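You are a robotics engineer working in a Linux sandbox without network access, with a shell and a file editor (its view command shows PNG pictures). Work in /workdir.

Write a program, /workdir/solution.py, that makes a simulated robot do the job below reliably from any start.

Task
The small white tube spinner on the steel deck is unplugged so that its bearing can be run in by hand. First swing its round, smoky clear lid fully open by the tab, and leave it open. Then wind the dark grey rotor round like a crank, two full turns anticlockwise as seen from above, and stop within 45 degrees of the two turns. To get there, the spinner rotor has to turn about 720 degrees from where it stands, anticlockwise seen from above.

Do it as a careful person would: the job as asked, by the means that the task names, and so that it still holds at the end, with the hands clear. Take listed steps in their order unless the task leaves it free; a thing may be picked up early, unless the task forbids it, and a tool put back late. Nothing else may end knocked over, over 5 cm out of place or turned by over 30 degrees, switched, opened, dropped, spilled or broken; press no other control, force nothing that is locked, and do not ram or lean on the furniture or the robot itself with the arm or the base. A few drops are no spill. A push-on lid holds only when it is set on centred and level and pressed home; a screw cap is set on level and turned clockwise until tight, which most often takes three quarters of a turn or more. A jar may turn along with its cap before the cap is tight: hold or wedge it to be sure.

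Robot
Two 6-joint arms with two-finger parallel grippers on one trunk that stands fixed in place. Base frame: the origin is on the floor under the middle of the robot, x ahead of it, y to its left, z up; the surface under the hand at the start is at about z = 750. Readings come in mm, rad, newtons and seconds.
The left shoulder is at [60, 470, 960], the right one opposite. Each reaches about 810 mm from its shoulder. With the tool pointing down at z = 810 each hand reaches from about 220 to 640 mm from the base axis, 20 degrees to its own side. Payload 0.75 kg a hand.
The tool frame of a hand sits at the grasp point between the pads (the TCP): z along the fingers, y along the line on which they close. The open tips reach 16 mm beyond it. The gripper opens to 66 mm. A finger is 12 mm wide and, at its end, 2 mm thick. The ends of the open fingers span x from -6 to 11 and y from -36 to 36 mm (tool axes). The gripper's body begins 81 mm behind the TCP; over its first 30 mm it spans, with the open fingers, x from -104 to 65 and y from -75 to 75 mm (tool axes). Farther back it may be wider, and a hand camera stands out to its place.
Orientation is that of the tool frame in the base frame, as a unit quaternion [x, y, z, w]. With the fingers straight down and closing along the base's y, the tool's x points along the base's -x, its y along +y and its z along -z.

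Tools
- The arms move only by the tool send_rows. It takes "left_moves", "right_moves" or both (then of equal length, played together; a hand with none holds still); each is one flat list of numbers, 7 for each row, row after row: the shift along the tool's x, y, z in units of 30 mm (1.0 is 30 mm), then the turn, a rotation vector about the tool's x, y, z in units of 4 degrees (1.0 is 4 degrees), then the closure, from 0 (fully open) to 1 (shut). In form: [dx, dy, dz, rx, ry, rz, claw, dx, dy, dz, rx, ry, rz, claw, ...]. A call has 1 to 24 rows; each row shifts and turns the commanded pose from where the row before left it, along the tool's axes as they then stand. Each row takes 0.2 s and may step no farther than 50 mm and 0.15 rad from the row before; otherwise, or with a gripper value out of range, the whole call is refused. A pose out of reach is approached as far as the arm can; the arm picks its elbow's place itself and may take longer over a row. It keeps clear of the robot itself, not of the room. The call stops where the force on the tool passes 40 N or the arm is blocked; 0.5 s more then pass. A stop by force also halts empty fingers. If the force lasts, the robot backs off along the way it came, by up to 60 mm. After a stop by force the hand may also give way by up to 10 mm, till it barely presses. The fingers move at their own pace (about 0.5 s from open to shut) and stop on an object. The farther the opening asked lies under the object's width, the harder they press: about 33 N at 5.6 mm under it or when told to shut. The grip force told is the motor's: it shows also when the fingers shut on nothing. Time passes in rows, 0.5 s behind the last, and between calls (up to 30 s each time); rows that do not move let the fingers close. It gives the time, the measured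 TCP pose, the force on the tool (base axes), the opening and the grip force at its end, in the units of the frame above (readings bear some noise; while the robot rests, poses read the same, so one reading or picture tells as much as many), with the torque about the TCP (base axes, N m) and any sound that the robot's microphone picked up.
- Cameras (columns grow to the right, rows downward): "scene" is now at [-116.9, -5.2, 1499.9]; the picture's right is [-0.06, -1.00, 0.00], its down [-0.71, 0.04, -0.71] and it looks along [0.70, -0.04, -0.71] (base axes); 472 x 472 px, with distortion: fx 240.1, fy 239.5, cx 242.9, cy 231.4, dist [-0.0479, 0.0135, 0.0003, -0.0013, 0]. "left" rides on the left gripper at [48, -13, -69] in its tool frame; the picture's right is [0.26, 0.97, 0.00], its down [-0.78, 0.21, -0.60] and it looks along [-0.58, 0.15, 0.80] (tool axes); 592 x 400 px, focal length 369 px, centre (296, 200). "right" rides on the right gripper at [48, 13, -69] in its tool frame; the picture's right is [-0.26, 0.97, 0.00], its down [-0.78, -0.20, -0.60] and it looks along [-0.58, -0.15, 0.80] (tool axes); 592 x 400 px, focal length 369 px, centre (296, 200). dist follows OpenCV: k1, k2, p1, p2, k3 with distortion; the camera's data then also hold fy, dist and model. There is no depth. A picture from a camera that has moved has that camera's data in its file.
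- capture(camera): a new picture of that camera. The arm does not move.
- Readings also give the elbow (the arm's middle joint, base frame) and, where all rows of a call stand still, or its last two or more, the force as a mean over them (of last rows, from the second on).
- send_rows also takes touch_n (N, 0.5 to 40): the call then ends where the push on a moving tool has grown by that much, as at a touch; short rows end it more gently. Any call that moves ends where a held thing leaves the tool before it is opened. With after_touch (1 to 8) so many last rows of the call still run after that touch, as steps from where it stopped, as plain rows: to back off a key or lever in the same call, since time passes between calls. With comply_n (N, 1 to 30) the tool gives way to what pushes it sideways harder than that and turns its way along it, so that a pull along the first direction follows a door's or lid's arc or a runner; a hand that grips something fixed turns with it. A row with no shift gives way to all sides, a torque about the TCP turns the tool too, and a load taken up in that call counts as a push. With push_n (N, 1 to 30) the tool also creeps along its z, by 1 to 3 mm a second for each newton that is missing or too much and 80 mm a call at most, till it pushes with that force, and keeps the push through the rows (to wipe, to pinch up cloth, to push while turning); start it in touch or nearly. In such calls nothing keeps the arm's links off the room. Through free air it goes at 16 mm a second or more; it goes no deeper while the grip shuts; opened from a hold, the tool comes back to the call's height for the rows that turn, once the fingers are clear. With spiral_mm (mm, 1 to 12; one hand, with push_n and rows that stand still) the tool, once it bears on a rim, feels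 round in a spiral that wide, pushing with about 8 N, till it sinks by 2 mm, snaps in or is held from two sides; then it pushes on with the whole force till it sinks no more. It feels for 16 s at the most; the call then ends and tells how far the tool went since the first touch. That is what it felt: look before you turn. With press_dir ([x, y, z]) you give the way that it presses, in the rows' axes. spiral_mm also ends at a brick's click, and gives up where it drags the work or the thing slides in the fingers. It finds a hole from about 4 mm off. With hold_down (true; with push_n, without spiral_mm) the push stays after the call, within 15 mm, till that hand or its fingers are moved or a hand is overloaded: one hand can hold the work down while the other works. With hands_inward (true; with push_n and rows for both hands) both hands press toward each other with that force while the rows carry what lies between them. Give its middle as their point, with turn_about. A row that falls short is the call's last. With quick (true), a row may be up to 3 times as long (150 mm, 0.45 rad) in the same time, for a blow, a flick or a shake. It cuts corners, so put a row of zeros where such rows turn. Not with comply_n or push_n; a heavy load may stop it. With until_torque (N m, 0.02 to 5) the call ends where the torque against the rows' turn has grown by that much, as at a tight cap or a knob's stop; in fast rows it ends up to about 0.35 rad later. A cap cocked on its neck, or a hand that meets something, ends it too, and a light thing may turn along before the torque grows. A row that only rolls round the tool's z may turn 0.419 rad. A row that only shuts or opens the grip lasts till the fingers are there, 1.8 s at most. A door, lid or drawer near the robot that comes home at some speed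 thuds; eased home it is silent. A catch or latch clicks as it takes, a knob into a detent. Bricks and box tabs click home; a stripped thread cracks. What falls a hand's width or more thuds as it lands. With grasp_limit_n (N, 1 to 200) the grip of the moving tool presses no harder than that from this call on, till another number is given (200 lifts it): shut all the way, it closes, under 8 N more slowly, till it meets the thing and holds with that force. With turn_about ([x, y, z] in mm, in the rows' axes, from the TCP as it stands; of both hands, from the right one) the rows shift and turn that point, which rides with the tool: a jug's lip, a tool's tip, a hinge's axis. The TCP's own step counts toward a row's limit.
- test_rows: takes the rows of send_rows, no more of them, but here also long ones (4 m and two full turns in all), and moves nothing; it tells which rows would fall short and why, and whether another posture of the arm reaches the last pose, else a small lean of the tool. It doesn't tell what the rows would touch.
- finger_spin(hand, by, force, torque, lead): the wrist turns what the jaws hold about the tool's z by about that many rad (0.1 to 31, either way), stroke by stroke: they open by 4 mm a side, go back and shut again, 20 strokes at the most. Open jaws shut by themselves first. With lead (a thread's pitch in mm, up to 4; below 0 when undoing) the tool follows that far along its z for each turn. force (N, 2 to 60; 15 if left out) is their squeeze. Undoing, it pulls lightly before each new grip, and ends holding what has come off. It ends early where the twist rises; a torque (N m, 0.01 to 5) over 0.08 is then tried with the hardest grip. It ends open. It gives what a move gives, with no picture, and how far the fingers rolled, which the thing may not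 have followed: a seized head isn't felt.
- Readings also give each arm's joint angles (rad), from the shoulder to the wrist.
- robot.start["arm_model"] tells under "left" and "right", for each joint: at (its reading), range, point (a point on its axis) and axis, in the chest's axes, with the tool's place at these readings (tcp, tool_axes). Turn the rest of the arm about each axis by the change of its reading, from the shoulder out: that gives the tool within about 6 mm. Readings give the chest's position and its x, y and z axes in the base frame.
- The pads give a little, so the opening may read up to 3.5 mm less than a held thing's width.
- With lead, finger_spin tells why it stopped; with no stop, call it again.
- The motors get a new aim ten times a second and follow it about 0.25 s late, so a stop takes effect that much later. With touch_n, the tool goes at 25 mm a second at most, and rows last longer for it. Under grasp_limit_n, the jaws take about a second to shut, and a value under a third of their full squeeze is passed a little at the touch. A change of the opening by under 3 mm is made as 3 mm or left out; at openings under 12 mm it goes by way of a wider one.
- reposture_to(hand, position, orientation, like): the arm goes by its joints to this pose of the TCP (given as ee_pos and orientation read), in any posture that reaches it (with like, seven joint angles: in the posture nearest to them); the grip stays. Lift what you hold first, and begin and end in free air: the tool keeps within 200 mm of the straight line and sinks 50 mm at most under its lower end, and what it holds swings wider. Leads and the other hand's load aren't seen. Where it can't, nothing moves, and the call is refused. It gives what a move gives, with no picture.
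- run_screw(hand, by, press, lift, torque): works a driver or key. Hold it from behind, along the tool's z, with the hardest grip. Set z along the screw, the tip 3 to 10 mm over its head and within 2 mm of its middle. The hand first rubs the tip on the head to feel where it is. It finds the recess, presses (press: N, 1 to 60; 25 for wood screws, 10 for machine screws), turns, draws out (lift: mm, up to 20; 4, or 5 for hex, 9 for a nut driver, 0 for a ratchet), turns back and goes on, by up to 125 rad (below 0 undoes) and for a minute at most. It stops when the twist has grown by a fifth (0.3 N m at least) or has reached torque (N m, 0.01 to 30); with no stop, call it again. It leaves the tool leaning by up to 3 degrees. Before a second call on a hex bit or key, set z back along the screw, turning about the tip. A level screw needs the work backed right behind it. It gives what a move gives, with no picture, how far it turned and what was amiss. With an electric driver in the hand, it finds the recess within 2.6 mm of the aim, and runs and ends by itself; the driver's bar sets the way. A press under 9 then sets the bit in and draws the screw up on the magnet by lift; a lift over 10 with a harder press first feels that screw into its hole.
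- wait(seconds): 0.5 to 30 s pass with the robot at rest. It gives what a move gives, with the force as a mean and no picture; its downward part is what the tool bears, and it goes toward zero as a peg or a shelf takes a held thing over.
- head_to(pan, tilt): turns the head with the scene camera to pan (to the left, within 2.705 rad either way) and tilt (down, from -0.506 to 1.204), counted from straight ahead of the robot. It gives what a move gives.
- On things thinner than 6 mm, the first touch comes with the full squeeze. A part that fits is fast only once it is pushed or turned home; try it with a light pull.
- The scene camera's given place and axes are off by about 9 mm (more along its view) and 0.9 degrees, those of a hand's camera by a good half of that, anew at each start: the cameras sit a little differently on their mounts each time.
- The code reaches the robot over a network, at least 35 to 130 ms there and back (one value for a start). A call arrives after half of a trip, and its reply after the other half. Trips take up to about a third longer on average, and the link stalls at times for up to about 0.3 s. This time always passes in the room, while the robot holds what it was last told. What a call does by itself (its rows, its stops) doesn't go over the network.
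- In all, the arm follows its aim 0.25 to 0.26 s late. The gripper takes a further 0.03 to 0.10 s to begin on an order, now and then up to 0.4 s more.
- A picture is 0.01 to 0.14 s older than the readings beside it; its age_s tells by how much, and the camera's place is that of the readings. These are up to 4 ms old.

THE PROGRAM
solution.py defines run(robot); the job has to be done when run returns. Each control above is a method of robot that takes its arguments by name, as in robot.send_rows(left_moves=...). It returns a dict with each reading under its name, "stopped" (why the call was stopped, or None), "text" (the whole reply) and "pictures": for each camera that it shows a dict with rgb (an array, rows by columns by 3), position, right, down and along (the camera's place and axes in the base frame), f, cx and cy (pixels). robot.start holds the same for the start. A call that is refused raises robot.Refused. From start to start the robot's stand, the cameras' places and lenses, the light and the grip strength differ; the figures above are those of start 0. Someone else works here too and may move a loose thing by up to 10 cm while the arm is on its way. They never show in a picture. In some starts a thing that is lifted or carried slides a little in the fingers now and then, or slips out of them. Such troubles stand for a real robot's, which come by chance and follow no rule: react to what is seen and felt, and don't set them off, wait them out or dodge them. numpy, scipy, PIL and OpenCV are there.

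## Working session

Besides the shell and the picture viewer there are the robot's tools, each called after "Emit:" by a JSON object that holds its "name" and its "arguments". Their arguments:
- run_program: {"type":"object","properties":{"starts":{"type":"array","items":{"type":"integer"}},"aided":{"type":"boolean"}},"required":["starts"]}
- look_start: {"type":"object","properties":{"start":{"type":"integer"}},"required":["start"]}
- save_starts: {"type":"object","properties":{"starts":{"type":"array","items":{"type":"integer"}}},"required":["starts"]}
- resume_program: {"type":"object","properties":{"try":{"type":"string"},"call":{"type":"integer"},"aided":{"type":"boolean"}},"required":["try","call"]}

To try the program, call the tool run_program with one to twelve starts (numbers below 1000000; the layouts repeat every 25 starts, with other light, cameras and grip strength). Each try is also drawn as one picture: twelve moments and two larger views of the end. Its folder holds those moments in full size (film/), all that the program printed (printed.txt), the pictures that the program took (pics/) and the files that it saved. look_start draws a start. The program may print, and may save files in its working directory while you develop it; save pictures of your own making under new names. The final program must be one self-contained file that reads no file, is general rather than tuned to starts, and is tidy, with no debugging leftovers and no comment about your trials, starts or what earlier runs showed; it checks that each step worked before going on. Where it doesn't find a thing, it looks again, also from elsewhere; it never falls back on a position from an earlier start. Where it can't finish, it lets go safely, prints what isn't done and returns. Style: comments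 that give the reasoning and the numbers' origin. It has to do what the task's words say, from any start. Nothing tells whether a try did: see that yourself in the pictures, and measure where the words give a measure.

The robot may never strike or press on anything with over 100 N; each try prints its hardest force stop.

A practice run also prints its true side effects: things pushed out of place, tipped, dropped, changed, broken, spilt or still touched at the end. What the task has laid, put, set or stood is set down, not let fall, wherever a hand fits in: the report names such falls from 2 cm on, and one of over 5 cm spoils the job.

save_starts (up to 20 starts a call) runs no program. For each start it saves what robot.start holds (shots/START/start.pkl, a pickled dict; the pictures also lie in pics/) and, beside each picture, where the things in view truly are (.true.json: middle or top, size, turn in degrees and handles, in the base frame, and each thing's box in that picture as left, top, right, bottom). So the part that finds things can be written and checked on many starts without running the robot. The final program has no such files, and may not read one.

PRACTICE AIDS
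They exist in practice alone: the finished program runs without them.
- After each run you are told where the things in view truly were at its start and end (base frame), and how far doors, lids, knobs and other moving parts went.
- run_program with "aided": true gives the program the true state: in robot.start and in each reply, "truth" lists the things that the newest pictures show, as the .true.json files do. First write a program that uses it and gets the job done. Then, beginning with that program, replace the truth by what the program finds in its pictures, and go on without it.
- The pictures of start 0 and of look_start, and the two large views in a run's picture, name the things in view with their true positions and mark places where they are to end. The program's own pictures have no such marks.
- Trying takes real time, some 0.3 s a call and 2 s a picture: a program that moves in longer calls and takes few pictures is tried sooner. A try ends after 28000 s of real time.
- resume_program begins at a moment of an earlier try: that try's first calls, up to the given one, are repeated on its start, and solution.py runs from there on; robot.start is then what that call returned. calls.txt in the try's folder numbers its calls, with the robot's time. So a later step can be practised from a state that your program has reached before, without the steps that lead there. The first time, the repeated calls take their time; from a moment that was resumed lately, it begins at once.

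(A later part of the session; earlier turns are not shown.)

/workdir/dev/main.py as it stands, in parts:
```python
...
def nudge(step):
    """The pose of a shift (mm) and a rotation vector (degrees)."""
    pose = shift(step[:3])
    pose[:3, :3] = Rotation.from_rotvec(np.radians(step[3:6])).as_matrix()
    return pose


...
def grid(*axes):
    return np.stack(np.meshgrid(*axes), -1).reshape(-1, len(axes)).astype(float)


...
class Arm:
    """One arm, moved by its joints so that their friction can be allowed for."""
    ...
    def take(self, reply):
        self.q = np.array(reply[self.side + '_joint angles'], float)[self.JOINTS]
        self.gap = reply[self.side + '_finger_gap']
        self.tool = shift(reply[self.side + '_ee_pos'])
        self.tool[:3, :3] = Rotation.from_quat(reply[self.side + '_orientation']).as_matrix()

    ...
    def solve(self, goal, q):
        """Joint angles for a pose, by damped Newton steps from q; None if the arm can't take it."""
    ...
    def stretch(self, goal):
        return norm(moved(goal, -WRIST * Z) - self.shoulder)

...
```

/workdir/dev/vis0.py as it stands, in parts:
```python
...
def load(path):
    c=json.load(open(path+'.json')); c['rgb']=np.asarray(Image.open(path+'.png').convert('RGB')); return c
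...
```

```bash
cd /workdir && cat runs/006_start0/log.txt | cut -c1-260
```

```text
#0 fit s=0.98 [194   0   0] lid 0.0 rotor 0.0 TRUE lid -0.0 rotor 0.0 at [500.0, 0.0, 812.0] yaw -90.0 tilt 0
#0 fit s=0.98 [196   0   0] lid 0.0 rotor 0.0 TRUE lid -0.0 rotor 0.0 at [500.0, 0.0, 812.0] yaw -90.0 tilt 0
#1 t=2 l err [-0.6  0.6  3.3] dq [ -5 -12   0   6  -2 -11] way [0 0 1 1 0 0] lead [ -1 -20  10   0  -5   2] F [9.6, -10.8, 7.3] gap 66.0 0.1
#2 t=4 r err [-1.2 -0.7  3. ] dq [ -6 -10   1  11   0 -11] way [0 0 1 1 0 0] lead [  0 -21   9  -4  -6   2] F [10.1, 10.0, 7.1] gap 66.0 0.1
#7 t=19 l err [-0.3 -0.5 -2.7] dq [ 2  8 -5  5  5  3] way [1 1 0 0 0 0] lead [ 3  7 -6 -7 -8  0] F [-7.1, 16.1, 2.6] gap 66.0 0.0
#8 fit s=0.85 [ 70 140   0] lid 0.1 rotor 0.0 TRUE lid -0.0 rotor 0.0 at [500.0, 0.0, 812.0] yaw -90.0 tilt 0
   look left frame-true [ 6.1 21.1 -4.7] moved [24.3 16.1 -3.8] yaw 4.2 skew(base) [ 0.9 -1.3  0. ] tcp [-141.6  -54.6  143.5] q [1.23, 0.51, 1.59, -1.46, 0.65, -2.64]
#9 t=22 l err [ 0.7  0.5 -1.2] dq [-2  0  4 -6 -1  1] way [1 1 0 0 1 0] lead [ 4  8 -9 -3  6 -1] F [-4.8, 20.1, 5.8] gap 66.0 0.0
#10 fit s=0.69 [ 90 101   0] lid -0.1 rotor 0.0 TRUE lid -0.0 rotor 0.0 at [500.0, 0.0, 812.0] yaw -90.0 tilt 0
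   look left frame-true [10.1 24.8 -3.2] moved [3.9 3.7 1.6] yaw 3.5 skew(base) [ 2.1 -1.5 -0. ] tcp [-115.3  -63.2   77.6] q [1.29, 0.97, 1.29, -1.82, 1.26, -2.4]
#11 t=24 l err [-0.6 -1.4 -1.4] dq [ 1  5 -8  8 -4 -8] way [0 1 0 0 0 0] lead [-2  4 -3 -8 -6  5] F [-9.4, 20.8, 7.1] gap 66.0 0.0
#12 fit s=0.66 [105  65   0] lid -0.3 rotor 0.0 TRUE lid -0.0 rotor 0.0 at [500.0, 0.0, 812.0] yaw -90.0 tilt 0
   look left frame-true [ 9.2 22.1 -1.9] moved [-0.9 -2.7  1.3] yaw 3.6 skew(base) [ 3.2 -2.3 -0. ] tcp [-58.  -67.3  57.2] q [1.19, 1.08, 1.13, -1.86, 1.16, -2.42]
#14 t=27 l err [-0.9 -0.8 -1.5] dq [ 1  2 -3  5 -1  0] way [0 1 0 1 0 0] lead [-3  2 -1 -4 -5  5] F [-12.4, 24.0, 8.7] gap 30.1 0.1
#15 t=28 l err [-0.7 -1.1 -3.8] dq [ 1  4  2  0 -9 -2] way [0 0 1 0 0 0] lead [ -3 -23   8  -8   1   6] F [5.1, -12.2, -4.9] gap 30.1 0.0
#16 t=28 l err [-0.6 -0.8 -2.2] dq [ 1  2  2 -5 -4  3] way [0 0 1 0 1 0] lead [ -4 -24   7  -5   9   3] F [5.0, -13.7, -5.9] gap 30.1 0.1
#17 t=29 l err [-0.9 -0.5 -1.9] dq [ 1  2  2 -3 -1  3] way [0 0 1 1 1 0] lead [ -5 -26   6  -2   9   1] F [-0.9, 2.3, -2.7] gap 30.1 0.2
#18 t=30 l err [-0.9 -0.4 -1.8] dq [ 1  2  0 -2 -1  3] way [0 0 1 1 1 0] lead [ -6 -28   6   0  10  -1] F [0.0, -2.4, -4.7] gap 30.1 0.6
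#20 t=34 l err [-0.2 -1.3 -4. ] dq [  1  12 -11   0   2  -3] way [0 0 1 0 1 1] lead [ -6 -28   6  -5  10   6] F [9.5, -21.4, -10.7] gap 7.1 5.3
#21 t=36 l err [ 1.4 -0.3 -3.1] dq [ -1  10 -10   3   0   0] way [0 0 1 0 1 1] lead [ -6 -28   6  -5  10   6] F [9.7, -22.5, -9.1] gap 7.1 5.7
#22 t=38 l err [ 2.9  2.3 -2.1] dq [-5  6 -4  1  1  5] way [0 0 1 0 1 1] lead [ -6 -28   6  -5  10   6] F [10.2, -18.3, -8.5] gap 7.1 5.1
#23 t=40 l err [ 4.1  3.2 -2.4] dq [-9  9 -6 -1  4 10] way [0 0 1 0 1 1] lead [ -6 -28   6  -5  10   6] F [11.4, -17.4, -8.1] gap 7.1 4.9
#24 t=42 l err [ 5.6  3.7 -3.1] dq [-13  10  -6  -3  -2   6] way [0 0 1 0 1 1] lead [ -6 -28   6  -5  10   6] F [11.5, -14.6, -11.5] gap 7.1 5.4
#25 t=44 l err [ 4.1  3.2 -2.9] dq [-11   8  -6  -1  -3  -5] way [0 0 1 0 1 1] lead [ -6 -28   6  -5  10   6] F [13.3, -13.7, -10.9] gap 7.4 6.6
#26 t=45 l err [ 2.   0.4 -1.3] dq [-3  1 -5  4 -8 -5] way [0 1 1 0 1 1] lead [-6  2  6 -5 10  6] F [6.0, -7.3, 1.3] gap 7.4 7.4
#28 t=49 l err [ 1.6 -1.4  4.7] dq [ -5  -6  -6 -10   5  -3] way [1 0 1 1 1 1] lead [  8 -24  11   7   6   8] F [5.6, -10.9, -10.5] gap 30.4 0.0
#30 fit s=0.70 [ 74 117  94] lid 99.9 rotor 1.0 TRUE lid 100.2 rotor 0.3 at [498.0, 1.0, 812.0] yaw -89.0 tilt 0
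   look left frame-true [18.1 29.6 -0.2] moved [7.  8.5 1.7] yaw 4.9 skew(base) [ 1.6 -0.5  0. ] tcp [-114.5  143.   121.3] q [1.17, 0.62, 2.1, -1.95, 1.61, -0.15]
#31 t=52 l err [ 0.7  2.3 -0.7] dq [-5 -2  7 -4 -2  0] way [0 1 0 0 0 0] lead [-3  3 -6 -1  2 -1] F [-7.3, 9.3, 4.6] gap 66.0 0.1
#32 fit s=0.79 [ 24 114  40] lid 99.8 rotor 0.4 TRUE lid 100.2 rotor 0.3 at [498.0, 1.0, 812.0] yaw -89.0 tilt 0
   look left frame-true [17.3 26.8 -1.8] moved [-0.8 -2.9 -1.6] yaw 5.0 skew(base) [ 2.1 -0.2  0. ] tcp [-56.  151.8 129.9] q [1.03, 0.62, 2.0, -2.01, 1.51, -0.27]
#34 t=57 l err [0.5 1.1 2.1] dq [-1 -2  1  0  2  2] way [0 1 0 0 0 0] lead [-2  5 -6 -2  0 -3] F [-9.4, 11.4, 5.6] gap 30.1 0.0
#35 t=58 l err [0.9 0.7 1.9] dq [-1 -2 -3  0  2  0] way [0 1 0 0 0 0] lead [-1  6 -4 -2 -2 -3] F [-8.4, 11.6, 5.5] gap 30.1 0.1
#36 t=58 l err [1.1 0.3 0.1] dq [-1  1 -3 -2 -2 -2] way [0 1 1 0 0 0] lead [ 0  6 13 -1 -1 -1] F [1.3, -3.5, 3.7] gap 30.1 0.1
#38 t=62 l err [-0.2 -6.1  3.7] dq [  7  -3  -8 -10  -2 -11] way [0 1 1 0 1 1] lead [ 0  6 13 -1  6  8] F [7.5, -9.5, 5.0] gap 6.8 18.3
#40 t=65 l err [-0.  -0.1  0.1] dq [ 0  1  1 -5  3  4] way [1 0 1 1 1 1] lead [  8 -24  12  10   4   5] F [5.7, -11.4, -11.0] gap 29.8 0.0
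#42 fit s=0.73 [ 66 133  74] lid 104.3 rotor 1.2 TRUE lid 104.8 rotor 0.4 at [499.0, 2.0, 812.0] yaw -88.0 tilt 0
   look left frame-true [17.2 30.4 -1.1] moved [0.9 4.7 0.7] yaw 6.0 skew(base) [ 1.8 -0.2 -0. ] tcp [-113.   154.2  110.4] q [1.18, 0.65, 2.08, -1.86, 1.62, -0.07]
#43 t=68 l err [ 0.   0.9 -0.8] dq [0 3 1 4 4 2] way [1 0 1 1 0 0] lead [  8 -26  12   7  -3  -3] F [5.1, -12.3, -7.6] gap 65.7 0.1
crank right [-75. -75.   0.]
#45 t=75 l err [-2.4  0.5  0.2] dq [  1 -10   9   4  -4  -2] way [0 0 0 1 0 1] lead [  0 -19 -10   4  -1   7] F [-1.8, -0.6, -7.8] gap 65.7 0.0
#46 t=77 l err [-3.2 -0.5  1.8] dq [ 6 -5 -1  1  8  3] way [1 1 0 0 0 0] lead [  3   9 -10  -2  -6  -4] F [-9.5, 13.3, -3.4] gap 65.7 0.1
#47 fit s=0.84 [105  99  90] lid 104.4 rotor 0.2 TRUE lid 104.8 rotor 0.4 at [499.0, 2.0, 812.0] yaw -88.0 tilt 0
   look left frame-true [ 4.5 13.5 -3.8] moved [-12.8 -16.9  -2.7] yaw 4.7 skew(base) [ 2. -3. -0.] tcp [-155.6  113.3  182.4] q [0.97, 0.16, 1.63, -0.16, 1.1, 0.37]
#48 t=82 r err [ 0.1  0.5 -2.2] dq [ 1  4 -1 -5  1  0] way [1 1 0 1 0 1] lead [ 3 10 -8 -1 -7  6] F [-16.4, -17.7, -2.4] gap 66.0 0.1
#49 fit s=0.98 [155 101 101] lid 104.9 rotor 0.6 TRUE lid 104.8 rotor 0.4 at [499.0, 2.0, 812.0] yaw -88.0 tilt 0
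   look right frame-true [-0.7  2.3  1.9] moved [ -5.2 -11.3   5.7] yaw 3.6 skew(base) [-0.2  1.7 -0. ] tcp [  3.3  38.9 162.8] q [0.82, 0.77, 0.82, 0.19, 0.89, 2.11]
#50 t=85 r err [ -1.5  -0.3 -11.5] dq [ 1 18 -3  0  8  5] way [1 0 0 1 1 0] lead [  2 -33  -6  -1   0  -2] F [3.3, 3.1, -8.3] gap 66.0 0.1
#51 fit s=0.99 [183  46 161] lid 104.8 rotor 0.4 TRUE lid 104.8 rotor 0.4 at [499.0, 2.0, 812.0] yaw -88.0 tilt 0
   look right frame-true [-0.7  2.7  1.4] moved [-0.   0.4 -0.5] yaw 3.8 skew(base) [-0.   1.5 -0. ] tcp [ -3.6  26.9 104.7] q [0.82, 0.74, 1.07, 0.2, 0.67, 2.08]
#52 t=87 r err [-0.7  0.9 -2.7] dq [ 0  4  0  3  0 -2] way [1 0 0 0 1 1] lead [  2 -36  -6  -6   0   8] F [0.0, -1.2, -8.7] gap 66.0 0.0
#53 fit s=0.99 [270  36 145] lid 104.5 rotor 0.4 TRUE lid 104.8 rotor 0.4 at [499.0, 2.0, 812.0] yaw -88.0 tilt 0
   look right frame-true [-1.3  3.4  0.8] moved [-0.5  0.7 -0.6] yaw 3.8 skew(base) [-0.1  1.6 -0. ] tcp [-26.2  17.5 115.4] q [0.82, 0.71, 1.04, 0.22, 0.85, 2.14]
#54 t=89 r err [-0.4  1.  -0.3] dq [ 0  1  2  3 -3 -2] way [1 0 0 0 1 1] lead [  2 -37  -7  -9   3   9] F [0.4, -0.1, -8.6] gap 66.0 0.1
#55 fit s=1.00 [230   0 140] lid 104.5 rotor 0.4 TRUE lid 104.8 rotor 0.4 at [499.0, 2.0, 812.0] yaw -88.0 tilt 0
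   look right frame-true [-1.5  3.7  0.8] moved [-0.2  0.3  0. ] yaw 4.0 skew(base) [-0.1  1.3  0. ] tcp [-35.7  -6.3 119.2] q [0.82, 0.69, 1.02, 0.14, 1.02, 2.23]
#56 t=91 r err [-0.9  1.1  1.8] dq [  1   2 -10   5   9  -1] way [1 0 0 0 1 1] lead [  1 -38  -1 -12  -4   9] F [0.9, -0.1, -9.1] gap 66.0 0.0
#57 fit s=0.96 [190   0 116] lid 104.5 rotor 0.4 TRUE lid 104.8 rotor 0.4 at [499.0, 2.0, 812.0] yaw -88.0 tilt 0
   look right frame-true [-2.4  3.5  0.5] moved [-0.9 -0.2 -0.3] yaw 4.2 skew(base) [ 0.  1. -0.] tcp [-25.9 -29.7 122.4] q [0.82, 0.69, 0.99, -0.0, 1.09, 2.29]
#58 t=93 r err [-0.6 -0.5 -0.8] dq [ 1 -2  5 -4 -1  5] way [1 1 1 0 0 1] lead [ 0 11  6 -9 -6  6] F [-3.7, -5.9, 3.4] gap 66.0 0.0
#59 fit s=0.95 [179   0 110] lid 104.5 rotor 0.4 TRUE lid 104.8 rotor 0.4 at [499.0, 2.0, 812.0] yaw -88.0 tilt 0
   look right frame-true [-2.5  2.7  0.1] moved [-0.2 -0.8 -0.4] yaw 4.2 skew(base) [ 0.3  0.9 -0. ] tcp [ -2.  -40.6 120. ] q [0.82, 0.69, 1.02, -0.15, 1.01, 2.33]
#60 t=95 r err [-1.4  1.1  0.9] dq [ 2 -1  0  3  2 -1] way [1 1 1 0 0 1] lead [ -1  12   6 -11  -8   7] F [2.8, 4.5, 6.4] gap 66.0 0.1
#61 fit s=0.99 [187   0 128] lid 104.5 rotor 0.4 TRUE lid 104.8 rotor 0.4 at [499.0, 2.0, 812.0] yaw -88.0 tilt 0
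   look right frame-true [-2.1  2.1  1. ] moved [ 0.4 -0.6  0.9] yaw 4.1 skew(base) [ 0.4  1.  -0. ] tcp [ 20.8 -28.7 119.6] q [0.82, 0.7, 1.04, -0.22, 0.84, 2.35]
#62 t=97 r err [-0.6  1.5 -0. ] dq [ 2  1 -5  0  2  4] way [0 1 1 1 0 0] lead [-1 11  9  0 -9 -5] F [3.2, 4.1, 7.3] gap 66.0 0.0
#63 fit s=0.99 [211   1 122] lid 104.5 rotor 0.4 TRUE lid 104.8 rotor 0.4 at [499.0, 2.0, 812.0] yaw -88.0 tilt 0
   look right frame-true [-1.6  2.2  1.3] moved [0.6 0.2 0.3] yaw 4.0 skew(base) [ 0.3  1.2 -0. ] tcp [ 31.4  -4.9 116.9] q [0.82, 0.72, 1.07, -0.19, 0.65, 2.31]
#64 t=99 r err [-0.4  0.9 -0.5] dq [ 0  2 -2  0  2 -7] way [0 1 1 1 0 0] lead [ -1   9  11  -1 -11   0] F [-2.4, -1.3, 5.2] gap 66.0 0.1
#65 fit s=0.98 [179  18 108] lid 104.8 rotor 0.4 TRUE lid 104.8 rotor 0.4 at [499.0, 2.0, 812.0] yaw -88.0 tilt 0
   look right frame-true [-1.   2.3  1.3] moved [ 0.6  0.  -0. ] yaw 3.8 skew(base) [ 0.2  1.5 -0. ] tcp [ 21.5  18.5 115.5] q [0.82, 0.73, 1.08, 0.01, 0.57, 2.15]
#66 t=101 r err [-0.1 -0.3 -0.2] dq [-1  0  1  3  2 -2] way [0 0 0 1 1 0] lead [ -1 -37  -1  -3  -5   1] F [-2.2, -0.6, -9.0] gap 66.0 0.1
#67 fit s=0.99 [178  54 140] lid 104.8 rotor 0.4 TRUE lid 104.8 rotor 0.4 at [499.0, 2.0, 812.0] yaw -88.0 tilt 0
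   look right frame-true [-0.9  2.6  1.4] moved [0.1 0.4 0.1] yaw 3.8 skew(base) [ 0.   1.6 -0. ] tcp [ -2.1  26.9 116. ] q [0.82, 0.72, 1.07, 0.2, 0.66, 2.08]
#68 t=103 r err [ 2.3 -0.   1. ] dq [ -2  -3   5  -4 -12   2] way [0 0 0 0 1 1] lead [  0 -36  -5  -8   3   6] F [10.0, 10.0, -6.4] gap 66.0 0.0
#69 fit s=0.98 [265  36 138] lid 104.5 rotor 0.4 TRUE lid 104.8 rotor 0.4 at [499.0, 2.0, 812.0] yaw -88.0 tilt 0
   look right frame-true [-1.   3.2  1.1] moved [-0.1  0.6 -0.3] yaw 3.8 skew(base) [-0.1  1.6 -0. ] tcp [-23.6  16.6 118.8] q [0.82, 0.7, 1.05, 0.22, 0.84, 2.15]
#70 t=104 r err [ 0.7 -1.1  0.6] dq [ -2  -6  12  -1 -11   3] way [0 1 1 1 0 0] lead [ 1 14  2 -2 -4 -1] F [-1.1, -2.6, 4.9] gap 66.0 0.1
#71 fit s=0.99 [277  24 165] lid 104.4 rotor 0.4 TRUE lid 104.8 rotor 0.4 at [499.0, 2.0, 812.0] yaw -88.0 tilt 0
   look right frame-true [-1.5  3.4  0.4] moved [-0.8  1.2 -1.6] yaw 3.9 skew(base) [0.  1.4 0. ] tcp [-24.7  15.4 104.1] q [0.82, 0.71, 1.08, 0.23, 0.8, 2.14]
#73 t=106 r err [ 0.9 -0.2  1.2] dq [-1  1 -7 -4  9  3] way [1 1 1 1 0 0] lead [  0  13   7   0 -10  -3] F [2.4, 2.4, 5.4] gap 0.0 26.2
#74 t=107 r err [ 0.8  0.  -0.8] dq [-1  3 -2 -2  2  1] way [1 1 1 1 0 0] lead [  0  11   9   1 -12  -4] F [5.1, 3.1, 6.2] gap 0.0 25.5
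#75 t=109 r err [0.6 1.7 5.4] dq [ 1 -5 -9 -1  6  4] way [1 1 1 1 0 0] lead [ -1  15  15   2 -16  -6] F [1.0, 0.2, 8.2] gap 0.0 26.0
#76 t=110 r err [1.4 3.5 5.3] dq [  1  -5  -3   8 -11  -3] way [1 1 1 1 0 0] lead [-1 18 17 -4 -8 -4] F [10.4, 10.7, 10.8] gap 0.0 26.0
#77 t=111 r err [1.2 3.  5.2] dq [  1  -4  -2   6 -13   2] way [1 1 1 0 1 1] lead [ -2  21  18 -13  12   4] F [11.4, 11.9, 11.0] gap 0.0 25.6
#78 t=111 r err [-2.5 -1.5 -2.7] dq [ 1  0  0 -8 15  6] way [1 1 1 0 1 1] lead [-3 21 18 -7  2  0] F [0.8, 1.1, 2.7] gap 0.0 25.7
#79 t=112 r err [-3.1 -1.2 -9.3] dq [ 1 11  5  3  1 -6] way [1 1 1 1 0 0] lead [-4 13 14 -6 -9  1] F [6.1, 7.2, 5.6] gap 0.0 25.5
#80 t=114 r err [ 1.  -1.7 -1.8] dq [-3  4 -3  1  4 -4] way [1 0 0 0 1 1] lead [ -2 -38  -3  -8  -1   3] F [-0.8, 0.1, -9.2] gap 0.0 25.5
#81 t=115 r err [ 1.4 -0.9 -0. ] dq [-3  2 -1 -1  2 -4] way [1 0 0 0 1 1] lead [  0 -40  -2  -7  -2   6] F [-1.3, -1.9, -9.7] gap 0.0 25.7
finger 30
#82 fit s=0.62 [86 80 50] lid 104.3 rotor 29.9 TRUE lid 105.0 rotor 30.2 at [499.0, 2.0, 812.0] yaw -88.0 tilt 0
   look left frame-true [ 4.7 14.3 -3.4] moved [ 6.2 10.9 -3.7] yaw 4.7 skew(base) [ 2.2 -3.2 -0. ] tcp [-155.8  112.6  182. ] q [0.97, 0.16, 1.63, -0.16, 1.1, 0.37]
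#83 t=116 r err [2.4 0.9 4. ] dq [ -1  -5   0  -2 -10   5] way [1 0 0 0 1 1] lead [  1 -36  -2  -6   5   3] F [12.0, 11.0, -7.2] gap 0.0 25.8
#84 t=117 r err [-1.  -1.1 -0.8] dq [-1 -1  1  0  6 -4] way [1 0 0 0 1 1] lead [  1 -35  -3  -6   1   5] F [0.0, -1.5, -8.6] gap 0.0 25.6
finger 60
#85 fit s=0.73 [ 89 101  70] lid 104.2 rotor 54.5 TRUE lid 105.0 rotor 54.7 at [499.0, 2.0, 812.0] yaw -88.0 tilt 0
   look left frame-true [ 4.8 14.6 -4.4] moved [ 0.1  0.2 -1.1] yaw 4.6 skew(base) [ 2.3 -3.1 -0. ] tcp [-156.1  112.1  183. ] q [0.97, 0.16, 1.63, -0.16, 1.1, 0.37]
#86 t=119 r err [-0.1  0.3  0.6] dq [-1 -3  1  2 -3  0] way [1 0 0 0 1 1] lead [  2 -33  -4  -7   3   5] F [0.4, -0.9, -7.8] gap 0.0 25.6
#87 t=120 r err [-1.1  0.4 -1.4] dq [ 1  3 -1  5  2 -5] way [1 1 0 0 1 1] lead [  1  10  -4 -11   2   9] F [-15.0, -17.4, 0.3] gap 0.0 26.1
finger 90
#88 fit s=0.75 [90 98 74] lid 104.3 rotor 72.2 TRUE lid 105.0 rotor 72.6 at [499.0, 2.0, 812.0] yaw -88.0 tilt 0
   look left frame-true [ 4.8 14.4 -4.1] moved [ 0.  -0.2  0.3] yaw 4.7 skew(base) [ 2.2 -3.1 -0. ] tcp [-156.   112.5  182.7] q [0.97, 0.16, 1.63, -0.16, 1.1, 0.37]
#89 t=122 r err [0.5 1.5 1.9] dq [ 1 -1 -4  3 -1  1] way [1 0 0 0 0 1] lead [  0 -33  -1 -13  -8   8] F [-2.2, -2.6, -7.3] gap 0.0 25.4
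#90 t=123 r err [-0.5 -0.9 -0.8] dq [ 2 -1 -1 -5  3  2] way [1 1 1 0 0 1] lead [ -1  11  15 -10 -10   7] F [3.1, 2.7, 5.2] gap 0.0 26.0
finger 120
#91 fit s=0.75 [105  79  76] lid 104.7 rotor 99.9 TRUE lid 105.0 rotor 100.3 at [499.0, 2.0, 812.0] yaw -88.0 tilt 0
   look left frame-true [ 5.1 13.4 -2.7] moved [ 0.3 -1.   1.4] yaw 4.8 skew(base) [ 1.9 -3.3 -0. ] tcp [-156.   113.7  181.3] q [0.97, 0.16, 1.63, -0.16, 1.1, 0.37]
#92 t=124 r err [-1.2 -0.4 -2.1] dq [2 1 2 2 4 2] way [1 1 1 0 0 1] lead [ -2  10  13 -11 -13   5] F [0.9, 0.3, 5.7] gap 0.0 26.1
#93 t=126 r err [ 0.1 -0.4 -0.8] dq [ 2  1  4 -7 -3  4] way [1 1 1 0 0 1] lead [ -4   9  10  -7 -11   2] F [3.5, 3.2, 5.5] gap 0.0 26.2
finger 150
#94 fit s=0.74 [101  78  82] lid 104.6 rotor 135.7 TRUE lid 105.0 rotor 135.6 at [499.0, 2.0, 812.0] yaw -88.0 tilt 0
   look left frame-true [ 5.  13.7 -2. ] moved [-0.   0.3  0.6] yaw 4.8 skew(base) [ 1.9 -3.4 -0. ] tcp [-156.1  113.4  180.6] q [0.97, 0.16, 1.63, -0.16, 1.1, 0.37]
#95 t=127 r err [-0.4  0.8  0.2] dq [ 2 -1  2 -2 -4  3] way [0 1 1 0 0 1] lead [ 0 10  9 -5 -8  0] F [3.4, 3.7, 6.2] gap 0.0 25.5
#96 t=128 r err [-1.3  0.8  0.1] dq [ 2 -1  3  1  0 -2] way [0 1 1 0 0 1] lead [-2 11  7 -6 -8  2] F [3.0, 3.7, 5.6] gap 0.0 25.6
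finger 180
#97 fit s=0.78 [110  82  85] lid 104.6 rotor 169.9 TRUE lid 105.0 rotor 169.9 at [499.0, 2.0, 812.0] yaw -88.0 tilt 0
   look left frame-true [ 4.7 13.8 -2.9] moved [-0.4  0.1 -0.9] yaw 4.7 skew(base) [ 2.  -3.2 -0. ] tcp [-155.8  113.2  181.5] q [0.97, 0.16, 1.63, -0.16, 1.1, 0.37]
#98 t=130 r err [ 0.1 -1.3 -0.3] dq [-2  0 -1  3  7 -2] way [0 1 1 0 0 1] lead [ -1  11   8  -8 -13   3] F [-6.5, -7.6, 5.9] gap 0.0 26.0
#99 t=131 r err [ 2.6 -0.5  3.2] dq [-4 -4 -1  0 -6 -4] way [0 1 1 1 0 0] lead [ 3 14  8 -7 -8  4] F [3.2, 3.2, 6.3] gap 0.0 25.7
finger 210
#100 fit s=0.79 [104  95  76] lid 104.5 rotor 194.9 TRUE lid 105.0 rotor 195.2 at [499.0, 2.0, 812.0] yaw -88.0 tilt 0
   look left frame-true [ 4.6 13.8 -3.8] moved [-0.1  0.1 -1. ] yaw 4.7 skew(base) [ 2. -3. -0.] tcp [-155.7  113.   182.4] q [0.97, 0.16, 1.63, -0.16, 1.1, 0.37]
#101 t=133 r err [ 4.6 -3.2  4.1] dq [-8 -6 -3 -2  0 -5] way [1 1 1 1 0 0] lead [ 2 18 10 -5 -9  7] F [0.5, -0.7, 8.8] gap 0.0 25.8
#102 t=134 r err [ 7.  -4.8  5.3] dq [-11  -6  -4  -9   1   1] way [1 1 1 1 0 0] lead [10 22 13  1 -9  6] F [3.4, -0.2, 9.5] gap 0.0 25.6
finger 240
#103 fit s=0.74 [92 94 75] lid 104.6 rotor 215.3 TRUE lid 105.0 rotor 215.7 at [499.0, 2.0, 812.0] yaw -88.0 tilt 0
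   look left frame-true [ 5.1 13.7 -2.8] moved [ 0.5 -0.1  1.1] yaw 4.8 skew(base) [ 1.9 -3.3 -0. ] tcp [-156.2  113.3  181.4] q [0.97, 0.16, 1.63, -0.16, 1.1, 0.37]
#104 t=135 r err [ 0.7 -1.  -1.4] dq [-1  3 -3 -9  6 -7] way [1 1 1 1 0 0] lead [ 11  20  15   8 -14  11] F [3.5, 0.3, 11.7] gap 0.0 25.8
#105 t=137 r err [ 5.8 -6.6 -1. ] dq [-12   0   4 -18   1 -40] way [1 0 1 1 0 0] lead [ 19 -33  13  20 -14  25] F [20.8, 14.3, -3.7] gap 0.0 26.5
finger 270
#106 fit s=0.65 [81 79 66] lid 104.2 rotor 250.3 TRUE lid 105.0 rotor 250.1 at [499.0, 2.0, 812.0] yaw -88.0 tilt 0
   look left frame-true [ 4.3 14.8 -2.8] moved [-0.8  1.1 -0.1] yaw 4.6 skew(base) [ 2.3 -3.3 -0. ] tcp [-155.7  111.8  181.4] q [0.97, 0.16, 1.63, -0.16, 1.1, 0.37]
#107 t=138 r err [ 9.5 -9.7 -0.6] dq [-17  -1   1 -23   5 -65] way [1 0 0 1 1 0] lead [ 31 -32  -2  34  -2  39] F [3.1, -6.1, -8.0] gap 0.0 27.1
#108 t=139 r err [0.3 0.4 0.3] dq [  4  -1   0 -25  -2 -79] way [1 0 0 1 1 0] lead [ 28 -31  -2  48   0  53] F [4.0, -4.0, -6.2] gap 0.0 27.1
finger 300
#109 fit s=0.28 [28 30 36] lid 107.2 rotor 238.0 TRUE lid 105.0 rotor 249.5 at [478.0, 15.0, 814.0] yaw -82.0 tilt 1
the left camera does not find the spinner
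#110 t=141 r err [11.2 -7.4  6.1] dq [-19  -7  -3  -1  -2 -75] way [0 0 0 1 1 0] lead [ 16 -27   0  49   1  67] F [0.5, -7.1, -4.2] gap 0.0 27.3
```

```bash
cd /workdir && cat dev/geo.py dev/geo2.py; python3 - <<'E'
import pickle,numpy as np
s=pickle.load(open('shots/0/start.pkl','rb'))
for side in ('left','right'):
    print(side); 
    for k,v in s['arm_model'][side].items(): print(' ',k,v)
print([k for k in s])
E
for i in $(seq 0 24); do python3 - <<E
import json,glob
f=sorted(glob.glob('/workdir/shots/$i/pics/*scene*.true.json'))[0]
d=json.load(open(f))
L=d if isinstance(d,list) else d.get('things',d)
for x in L:
    if x['name']=='spinner rotor': print($i,x.get('pivot'),end=' ')
    if x['name']=='tube spinner': print('yaw',x.get('yaw'),end=' ')
print()
E
done
```

```text
import numpy as np, cv2, itertools
from scipy.spatial.transform import Rotation as Rot
def rot(axis, deg):
    a=np.array(axis,float); return Rot.from_rotvec(a/np.linalg.norm(a)*np.radians(deg)).as_matrix()
DOWN=np.diag([-1.,1,-1])
def aim(az, lean, roll=0): return rot([0,0,1],az)@rot([0,1,0],-lean)@DOWN@rot([0,0,1],roll)
A=np.array([(x,y,16) for x in(-1.5,8.3) for y in(-2,2)]); B=np.array([(x,y,-24) for x in(-15.4,16.6) for y in(-18.3,18.3)])
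B=A+(B-A)*2
def shadow(R,tip,z):
    V=(np.r_[A,B]-[3.4,0,16])@R.T+tip; pts=[v for v in V if v[2]<=z]
    for a,b in itertools.combinations(V,2):
        if (a[2]-z)*(b[2]-z)<0: pts.append(a+(b-a)*(z-a[2])/(b[2]-a[2]))
    if len(pts)<3: return None
    return cv2.convexHull(np.float32(pts)[:,:2].copy())[:,0].astype(float)
def dist(H,P):
    a=H;d=np.roll(H,-1,0)-H; w=P[...,None,:]-a
    t=np.clip((w*d).sum(-1)/((d*d).sum(-1)+1e-9),0,1); D=np.linalg.norm(w-t[...,None]*d,axis=-1).min(-1)
    cr=d[:,0]*w[...,1]-d[:,1]*w[...,0]; ins=(cr>=0).all(-1)|(cr<=0).all(-1)
    return np.where(ins,0,D)
phi=np.radians(np.arange(0,360,3)); ring=33*np.c_[np.cos(phi),np.sin(phi)]
def ok_map(R,z,G):
    H=shadow(R,np.array([0,0,z]),42)
    if H is None or shadow(R,np.array([0,0,z]),39) is None: return np.zeros(len(G),bool),np.zeros(len(G),bool)
    D=dist(H,ring[None]-G[:,None]).reshape(len(G),4,30).min(1)
    free=(D>10.1).any(1)
    H2=shadow(R,np.array([0,0,z]),31.7)
    if H2 is not None: free&=dist(H2,-G)>9
    caged=dist(shadow(R,np.array([0,0,z]),39),-G)<41
    return free&caged,free
if __name__=='__main__':
    from scipy.ndimage import distance_transform_edt as edt
    g=np.arange(-64,65,2.); G=np.stack(np.meshgrid(g,g,indexing='ij'),-1).reshape(-1,2); Z=np.arange(10,44,2.)
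    th=np.degrees(np.arctan2(G[:,1],G[:,0])); r=np.hypot(*G.T)
    for lean in (0,25,35,45):
      for roll in (0,90,180):
        R=aim(0,lean,roll)
        ok=np.array([ok_map(R,z,G)[0] for z in Z]); ok[0]=0
        E=edt(ok.reshape(len(Z),len(g),len(g))).reshape(len(Z),-1)*2-1
        s=''
        for a in (0,45,90,135,180):
            m=(np.abs((th-a+180)%360-180)<5)&(r>18); e=E[:,m]; i,j=np.unravel_index(e.argmax(),e.shape)
            s+=f' | {a}: m{e.max():4.1f} r{r[m][j]:3.0f} z{Z[i]:3.0f}'
        print(lean,roll,s)
from geo import *
from scipy.ndimage import distance_transform_edt as edt, map_coordinates
g=np.arange(-70,71,1.5); G=np.stack(np.meshgrid(g,g,indexing='ij'),-1).reshape(-1,2); Z=np.arange(12,44,1.5)
Es={}
for lean in (12,18,24,30,36,42,48):
    R=aim(0,lean,90)
    ok=np.array([ok_map(R,z,G)[0] for z in Z]); ok[0]=0; ok[-1]=0
    Es[lean]=edt(ok.reshape(len(Z),len(g),len(g)))*1.5-.75
E=np.array(list(Es.values())); np.save('E.npy',E)
th=np.radians(np.arange(0,360,15))
for L0 in (24,35):
    res=[]
    for a in range(-4,13,2):
     for rho in range(30,46,1):
      for z0 in range(24,36):
       for tl in (0,2,4):
        x=a+rho*np.cos(th);y=rho*np.sin(th);z=z0+tl*np.cos(th); L=L0+x/3.5
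        m=map_coordinates(E,[(L-12)/6,(z-12)/1.5,(x+70)/1.5,(y+70)/1.5],order=1,mode='nearest')
        res.append((m.min()+.1*m.mean(),a,rho,z0,tl,m))
    res.sort(key=lambda r:-r[0])
    for r in res[:4]+[r for r in res if r[4]==0][:3]: print(L0,r[1:5],r[5][::2].round(1),r[5].min().round(1))
left
  at [0.87179, 0.10472, 0.0, 1.42785, -0.00017, 1.62228, 0.87057]
  range [[-3.05433, 3.05433], [-1.81514, 1.22173], [0.0, 0.0], [0.03491, 3.10669], [-3.05433, 3.05433], [-1.8326, 2.19911], [-3.05433, 3.05433]]
  point [[60.0, 470.0, -48.0], [60.0, 470.0, 0.0], [60.0, 470.0, 0.0], [118.3, 400.7, 292.1], [246.9, 247.7, 299.8], [311.2, 171.2, 303.6], [310.3, 172.3, 198.9]]
  axis [[0.0, 0.0, -1.0], [0.7654, 0.6435, 0.0], [0.0, 0.0, 0.0], [0.7654, 0.6435, 0.0], [-0.643, 0.7649, -0.0383], [0.7654, 0.6435, 0.0003], [0.0083, -0.0103, 0.9999]]
  slides [False, False, False, False, False, False, False]
  tcp [309.6, 173.3, 103.9]
  tool_axes [[-1.0, 0.0003, 0.0075], [0.0004, 0.9999, 0.0103], [-0.0075, 0.0103, -0.9999]]
right
  at [1.05819, 0.31521, 0.0, 1.13272, 0.00035, 1.70554, 1.05627]
  range [[-3.05433, 3.05433], [-1.81514, 1.22173], [0.0, 0.0], [0.03491, 3.10669], [-3.05433, 3.05433], [-1.8326, 2.19911], [-3.05433, 3.05433]]
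  point [[60.0, -470.0, -48.1], [60.0, -470.0, 0.0], [60.0, -470.0, 0.0], [133.4, -339.6, 266.8], [230.7, -166.7, 291.3], [279.4, -80.2, 303.5], [278.8, -81.2, 198.8]]
  axis [[0.0, 0.0, 1.0], [-0.8714, 0.4905, 0.0], [0.0, 0.0, 0.0], [-0.8714, 0.4905, 0.0], [0.4868, 0.8649, 0.1226], [-0.8715, 0.4905, 0.0003], [-0.0061, -0.0102, -0.9999]]
  slides [False, False, False, False, False, False, False]
  tcp [278.3, -82.2, 103.8]
  tool_axes [[-1.0, -0.0011, 0.0053], [-0.0011, 0.9999, -0.0102], [-0.0053, -0.0102, -0.9999]]
['stopped', 'text', 't', 'left_ee_pos', 'left_orientation', 'left_wrist_force', 'left_torque', 'left_finger_gap', 'left_grasp_force', 'left_joint angles', 'left_elbow', 'right_ee_pos', 'right_orientation', 'right_wrist_force', 'right_torque', 'right_finger_gap', 'right_grasp_force', 'right_joint angles', 'right_elbow', 'chest position', 'chest axes', 'head pan, tilt', 'pictures', 'arm_model']
0 [500.0, 0.0, 812.0] yaw -90.0 
1 [450.0, 100.0, 812.0] yaw -90.0 
2 [450.0, 50.0, 812.0] yaw -90.0 
3 [500.0, 0.0, 812.0] yaw -90.0 
4 [450.0, 100.0, 812.0] yaw -90.0 
5 [450.0, 50.0, 812.0] yaw -90.0 
6 [500.0, 0.0, 812.0] yaw -90.0 
7 [450.0, 100.0, 812.0] yaw -90.0 
8 [450.0, 50.0, 812.0] yaw -90.0 
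9 [450.0, 100.0, 812.0] yaw -90.0 
10 [450.0, 50.0, 812.0] yaw -90.0 
11 [450.0, 50.0, 812.0] yaw -90.0 
12 [450.0, 50.0, 812.0] yaw -90.0 
13 [450.0, 50.0, 812.0] yaw -90.0 
14 [450.0, 50.0, 812.0] yaw -90.0 
15 [450.0, 50.0, 812.0] yaw -90.0 
16 [450.0, 50.0, 812.0] yaw -90.0 
17 [450.0, 50.0, 812.0] yaw -90.0 
18 [450.0, 50.0, 812.0] yaw -90.0 
19 [450.0, 50.0, 812.0] yaw -90.0 
20 [450.0, 50.0, 812.0] yaw -90.0 
21 [450.0, 50.0, 812.0] yaw -90.0 
22 [450.0, 50.0, 812.0] yaw -90.0 
23 [450.0, 50.0, 812.0] yaw -90.0 
24 [450.0, 50.0, 812.0] yaw -90.0 
```

```bash
cd /workdir && python3 - <<'E'
import pickle,numpy as np
np.set_printoptions(precision=2,suppress=True,linewidth=200)
from scipy.spatial.transform import Rotation as R
st,C,F=pickle.load(open('runs/006_start0/log.pkl','rb'))
for i in range(94,len(C)):
    n,kw,r=C[i]
    if n=='send_rows':
        M=R.from_quat(r['right_orientation']).as_matrix()
        print(i+1,np.array(r['right_ee_pos'])-[499,2,812],'z',M[:,2],'F',r['right_wrist_force'],'T',r['right_torque'],'Ttool',M.T@r['right_torque'],'q',np.array(r['right_joint angles']),r['stopped'])
print(C[-1][2]['text'])
E
ls runs/006_start0/pics | tail -8; ls runs/006_start0/film
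```

```text
95 [ 14.5 -29.9  43.8] z [ 0.45  0.25 -0.86] F [3.4, 3.7, 6.2] T [-0.29, 0.27, -0.11] Ttool [ 0.29 -0.29  0.03] q [ 0.82  0.78  0.    1.14 -0.25  0.72  2.41] None
96 [ 20.2 -24.1  43.3] z [ 0.48  0.28 -0.83] F [3.0, 3.7, 5.6] T [-0.32, 0.29, -0.13] Ttool [ 0.32 -0.32  0.04] q [ 0.82  0.79  0.    1.15 -0.27  0.66  2.41] None
98 [ 26.5 -18.9  42.4] z [ 0.5   0.31 -0.81] F [-6.5, -7.6, 5.9] T [-0.35, 0.2, -0.15] Ttool [ 0.23 -0.36  0.01] q [ 0.82  0.8   0.    1.15 -0.28  0.6   2.42] None
99 [31.9 -9.8 45.4] z [ 0.52  0.36 -0.77] F [3.2, 3.2, 6.3] T [-0.32, 0.22, -0.08] Ttool [ 0.26 -0.29 -0.03] q [ 0.82  0.81  0.    1.15 -0.27  0.53  2.4 ] None
101 [34.5 -3.7 45.8] z [ 0.53  0.39 -0.75] F [0.5, -0.7, 8.8] T [-0.39, 0.24, -0.04] Ttool [ 0.32 -0.32 -0.08] q [ 0.81  0.81  0.    1.15 -0.24  0.48  2.37] None
102 [35.3  3.3 46.6] z [ 0.52  0.43 -0.74] F [3.4, -0.2, 9.5] T [-0.49, 0.29, 0.09] Ttool [ 0.44 -0.32 -0.2 ] q [ 0.81  0.82  0.    1.15 -0.19  0.44  2.32] None
104 [25.2 14.9 39.6] z [ 0.49  0.47 -0.73] F [3.5, 0.3, 11.7] T [-0.8, 0.18, 0.17] Ttool [ 0.48 -0.53 -0.43] q [ 0.82  0.83  0.    1.15 -0.1   0.41  2.23] None
105 [24.6 15.9 39.8] z [ 0.47  0.5  -0.73] F [20.8, 14.3, -3.7] T [-1.5, -0.42, 0.21] Ttool [ 0.26 -1.12 -1.07] q [0.81 0.83 0.   1.16 0.01 0.4  2.11] None
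107 [21.  17.7 40.1] z [ 0.44  0.52 -0.73] F [3.1, -6.1, -8.0] T [-1.61, -1.83, 0.23] Ttool [-0.86 -1.39 -1.82] q [0.81 0.83 0.   1.15 0.11 0.41 2.  ] None
108 [ 3.5 30.6 41.1] z [ 0.39  0.54 -0.74] F [4.0, -4.0, -6.2] T [-2.16, -2.38, 0.25] Ttool [-1.01 -1.99 -2.33] q [0.83 0.82 0.   1.15 0.19 0.44 1.94] None
110 [ 5.6 23.3 47.1] z [ 0.36  0.55 -0.75] F [0.5, -7.1, -4.2] T [-1.87, -2.24, 0.17] Ttool [-1.14 -1.77 -2.03] q [0.8  0.81 0.   1.15 0.27 0.49 1.93] None
111 [ 4.2 24.5 47.3] z [ 0.36  0.55 -0.75] F [0.1, 0.3, 0.9] T [-0.07, -0.07, 0.07] Ttool [-0.   -0.03 -0.12] q [0.81 0.81 0.   1.15 0.28 0.49 1.91] stopped in row 1 (right hand): the arm was blocked (hand on something outside); the commanded pose is now the measured one
t: 141.7
left_ee_pos: [341.2, 111.9, 990.3]
left_orientation: [0.319, 0.936, -0.019, 0.148]
left_wrist_force: [-1.0, 3.2, -2.1]
left_torque: [-0.27, -0.18, -0.03]
left_finger_gap: 65.7
left_grasp_force: 0.0
left_joint angles: [0.969, 0.173, 0.0, 1.614, -0.162, 1.098, 0.365]
left_elbow: [121.9, 378.9, 1245.0]
right_ee_pos: [503.2, 26.5, 859.3]
right_orientation: [0.569, 0.743, 0.35, -0.028]
right_wrist_force: [0.1, 0.3, 0.9]
right_torque: [-0.07, -0.07, 0.07]
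right_finger_gap: 0.0
right_grasp_force: 25.8
right_joint angles: [0.805, 0.812, 0.0, 1.148, 0.276, 0.489, 1.911]
right_elbow: [239.0, -283.9, 1123.1]
right joints allow a turn about the tool's z of: [1.047, -4.887]
chest position: [-0.1, 0.0, 959.9]
chest axes: [[1.0, 0.0, 0.0], [0.0, 1.0, 0.0], [0.0, 0.0, 1.0]]
head pan, tilt: [-0.002, 0.869]
stops so far: 1
stopped in row 1 (right hand): the arm was blocked (hand on something outside); the commanded pose is now the measured one
121_left.json
121_left.png
125_left.json
125_left.png
128_left.json
128_left.png
131_left.json
131_left.png
00_0s.png
01_6s.png
02_24s.png
03_34s.png
04_45s.png
05_57s.png
06_74s.png
07_89s.png
08_101s.png
09_112s.png
10_133s.png
11_142s.png
```

```bash
cd /workdir && ls runs/006_start0/pics | tail -20; python3 - <<'E'
from PIL import Image
import glob
fs=sorted(glob.glob('/workdir/runs/006_start0/pics/*_left.png'))[-4:]
W=Image.new('RGB',(1600,1200))
for i,f in enumerate(fs):
    im=Image.open(f).convert('RGB').point(lambda v:int(255*(v/255)**.7)).crop((160,40,480,280)).resize((800,600),Image.LANCZOS)
    W.paste(im,(i%2*800,i//2*600))
W.save('z.png')
E
```

```text
101_left.json
101_left.png
104_left.json
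104_left.png
108_left.json
108_left.png
111_left.json
111_left.png
115_left.json
115_left.png
118_left.json
118_left.png
121_left.json
121_left.png
125_left.json
125_left.png
128_left.json
128_left.png
131_left.json
131_left.png
```

View /workdir/z.png

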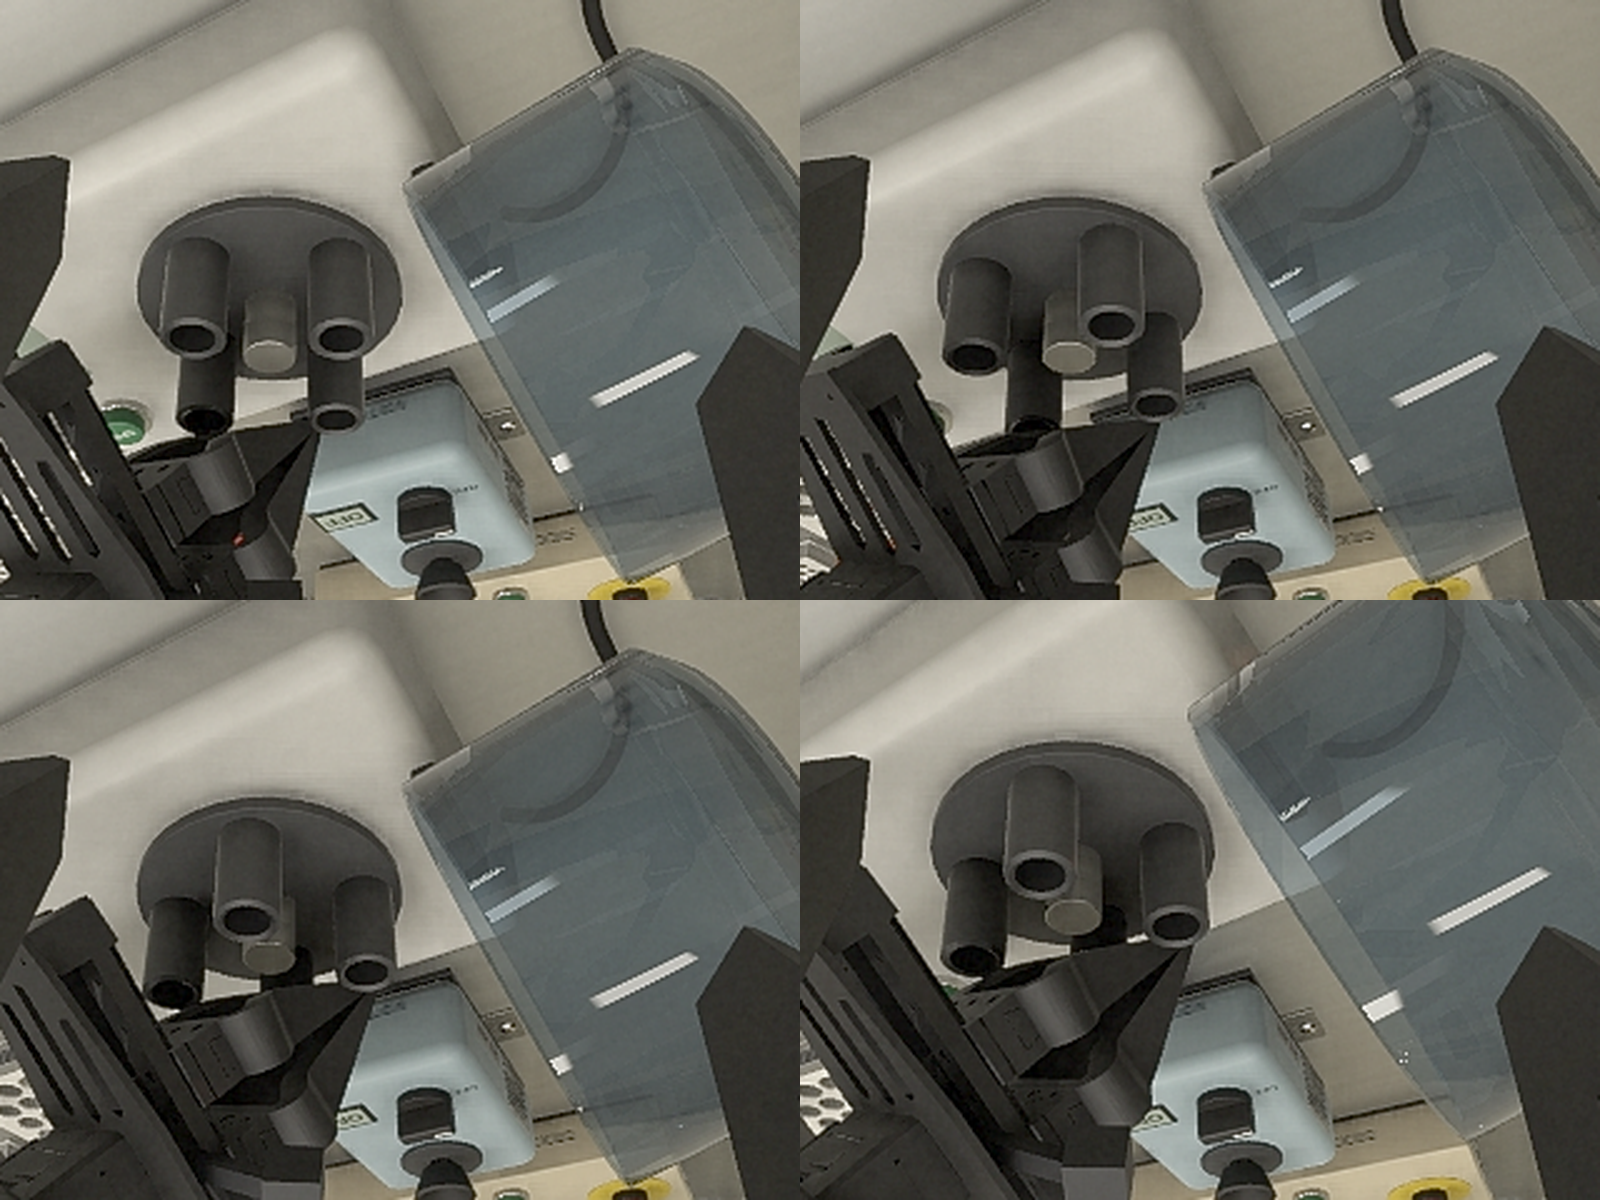

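```bash
cd /workdir/dev && cat > an1.py <<'E'
import pickle,sys
from main import *
import matplotlib; matplotlib.use('Agg'); import matplotlib.pyplot as plt
np.set_printoptions(precision=1,suppress=True,linewidth=200)
fig,ax=plt.subplots(2,3,figsize=(18,11))
for run,col in (('006_start0','r'),('006_start1','b')):
    st,C,F=pickle.load(open(f'/workdir/runs/{run}/log.pkl','rb'))
    class R: start=st
    arms={s:Arm(R,s) for s in('left','right')}
    mx=0
    for i,(n,kw,r) in enumerate(C):
        if n!='send_rows': continue
        s='left' if 'left_moves' in kw else 'right'; a=arms[s]; q0=a.q.copy()
        for row in np.reshape(kw[s+'_moves'],(-1,7)): a.aim=a.aim@nudge(np.r_[row[:3]*30,row[3:6]*4])
        a.take(r); c=a.solve(a.aim,a.q)
        mx=max(mx,a.stretch(a.aim))
        if c is None or (run=='006_start0' and i>99) or 0<a.gap<20: continue
        for j in range(6): ax.flat[j].plot(np.clip(1000*(a.q-q0)[j],-60,60),1000*(c-a.q)[j],col+('o' if s=='left' else 'x'),ms=4)
    print('max stretch',mx)
for j in range(6): ax.flat[j].grid(); ax.flat[j].set_title(f'joint {j+1}: cmd-q vs moved')
plt.tight_layout(); plt.savefig('/workdir/z.png',dpi=80)
E
python3 an1.py
```

```text
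Traceback (most recent call last):
  File "/workdir/dev/an1.py", line 3, in <module>
    import matplotlib; matplotlib.use('Agg'); import matplotlib.pyplot as plt
    ^^^^^^^^^^^^^^^^^
ModuleNotFoundError: No module named 'matplotlib'
```

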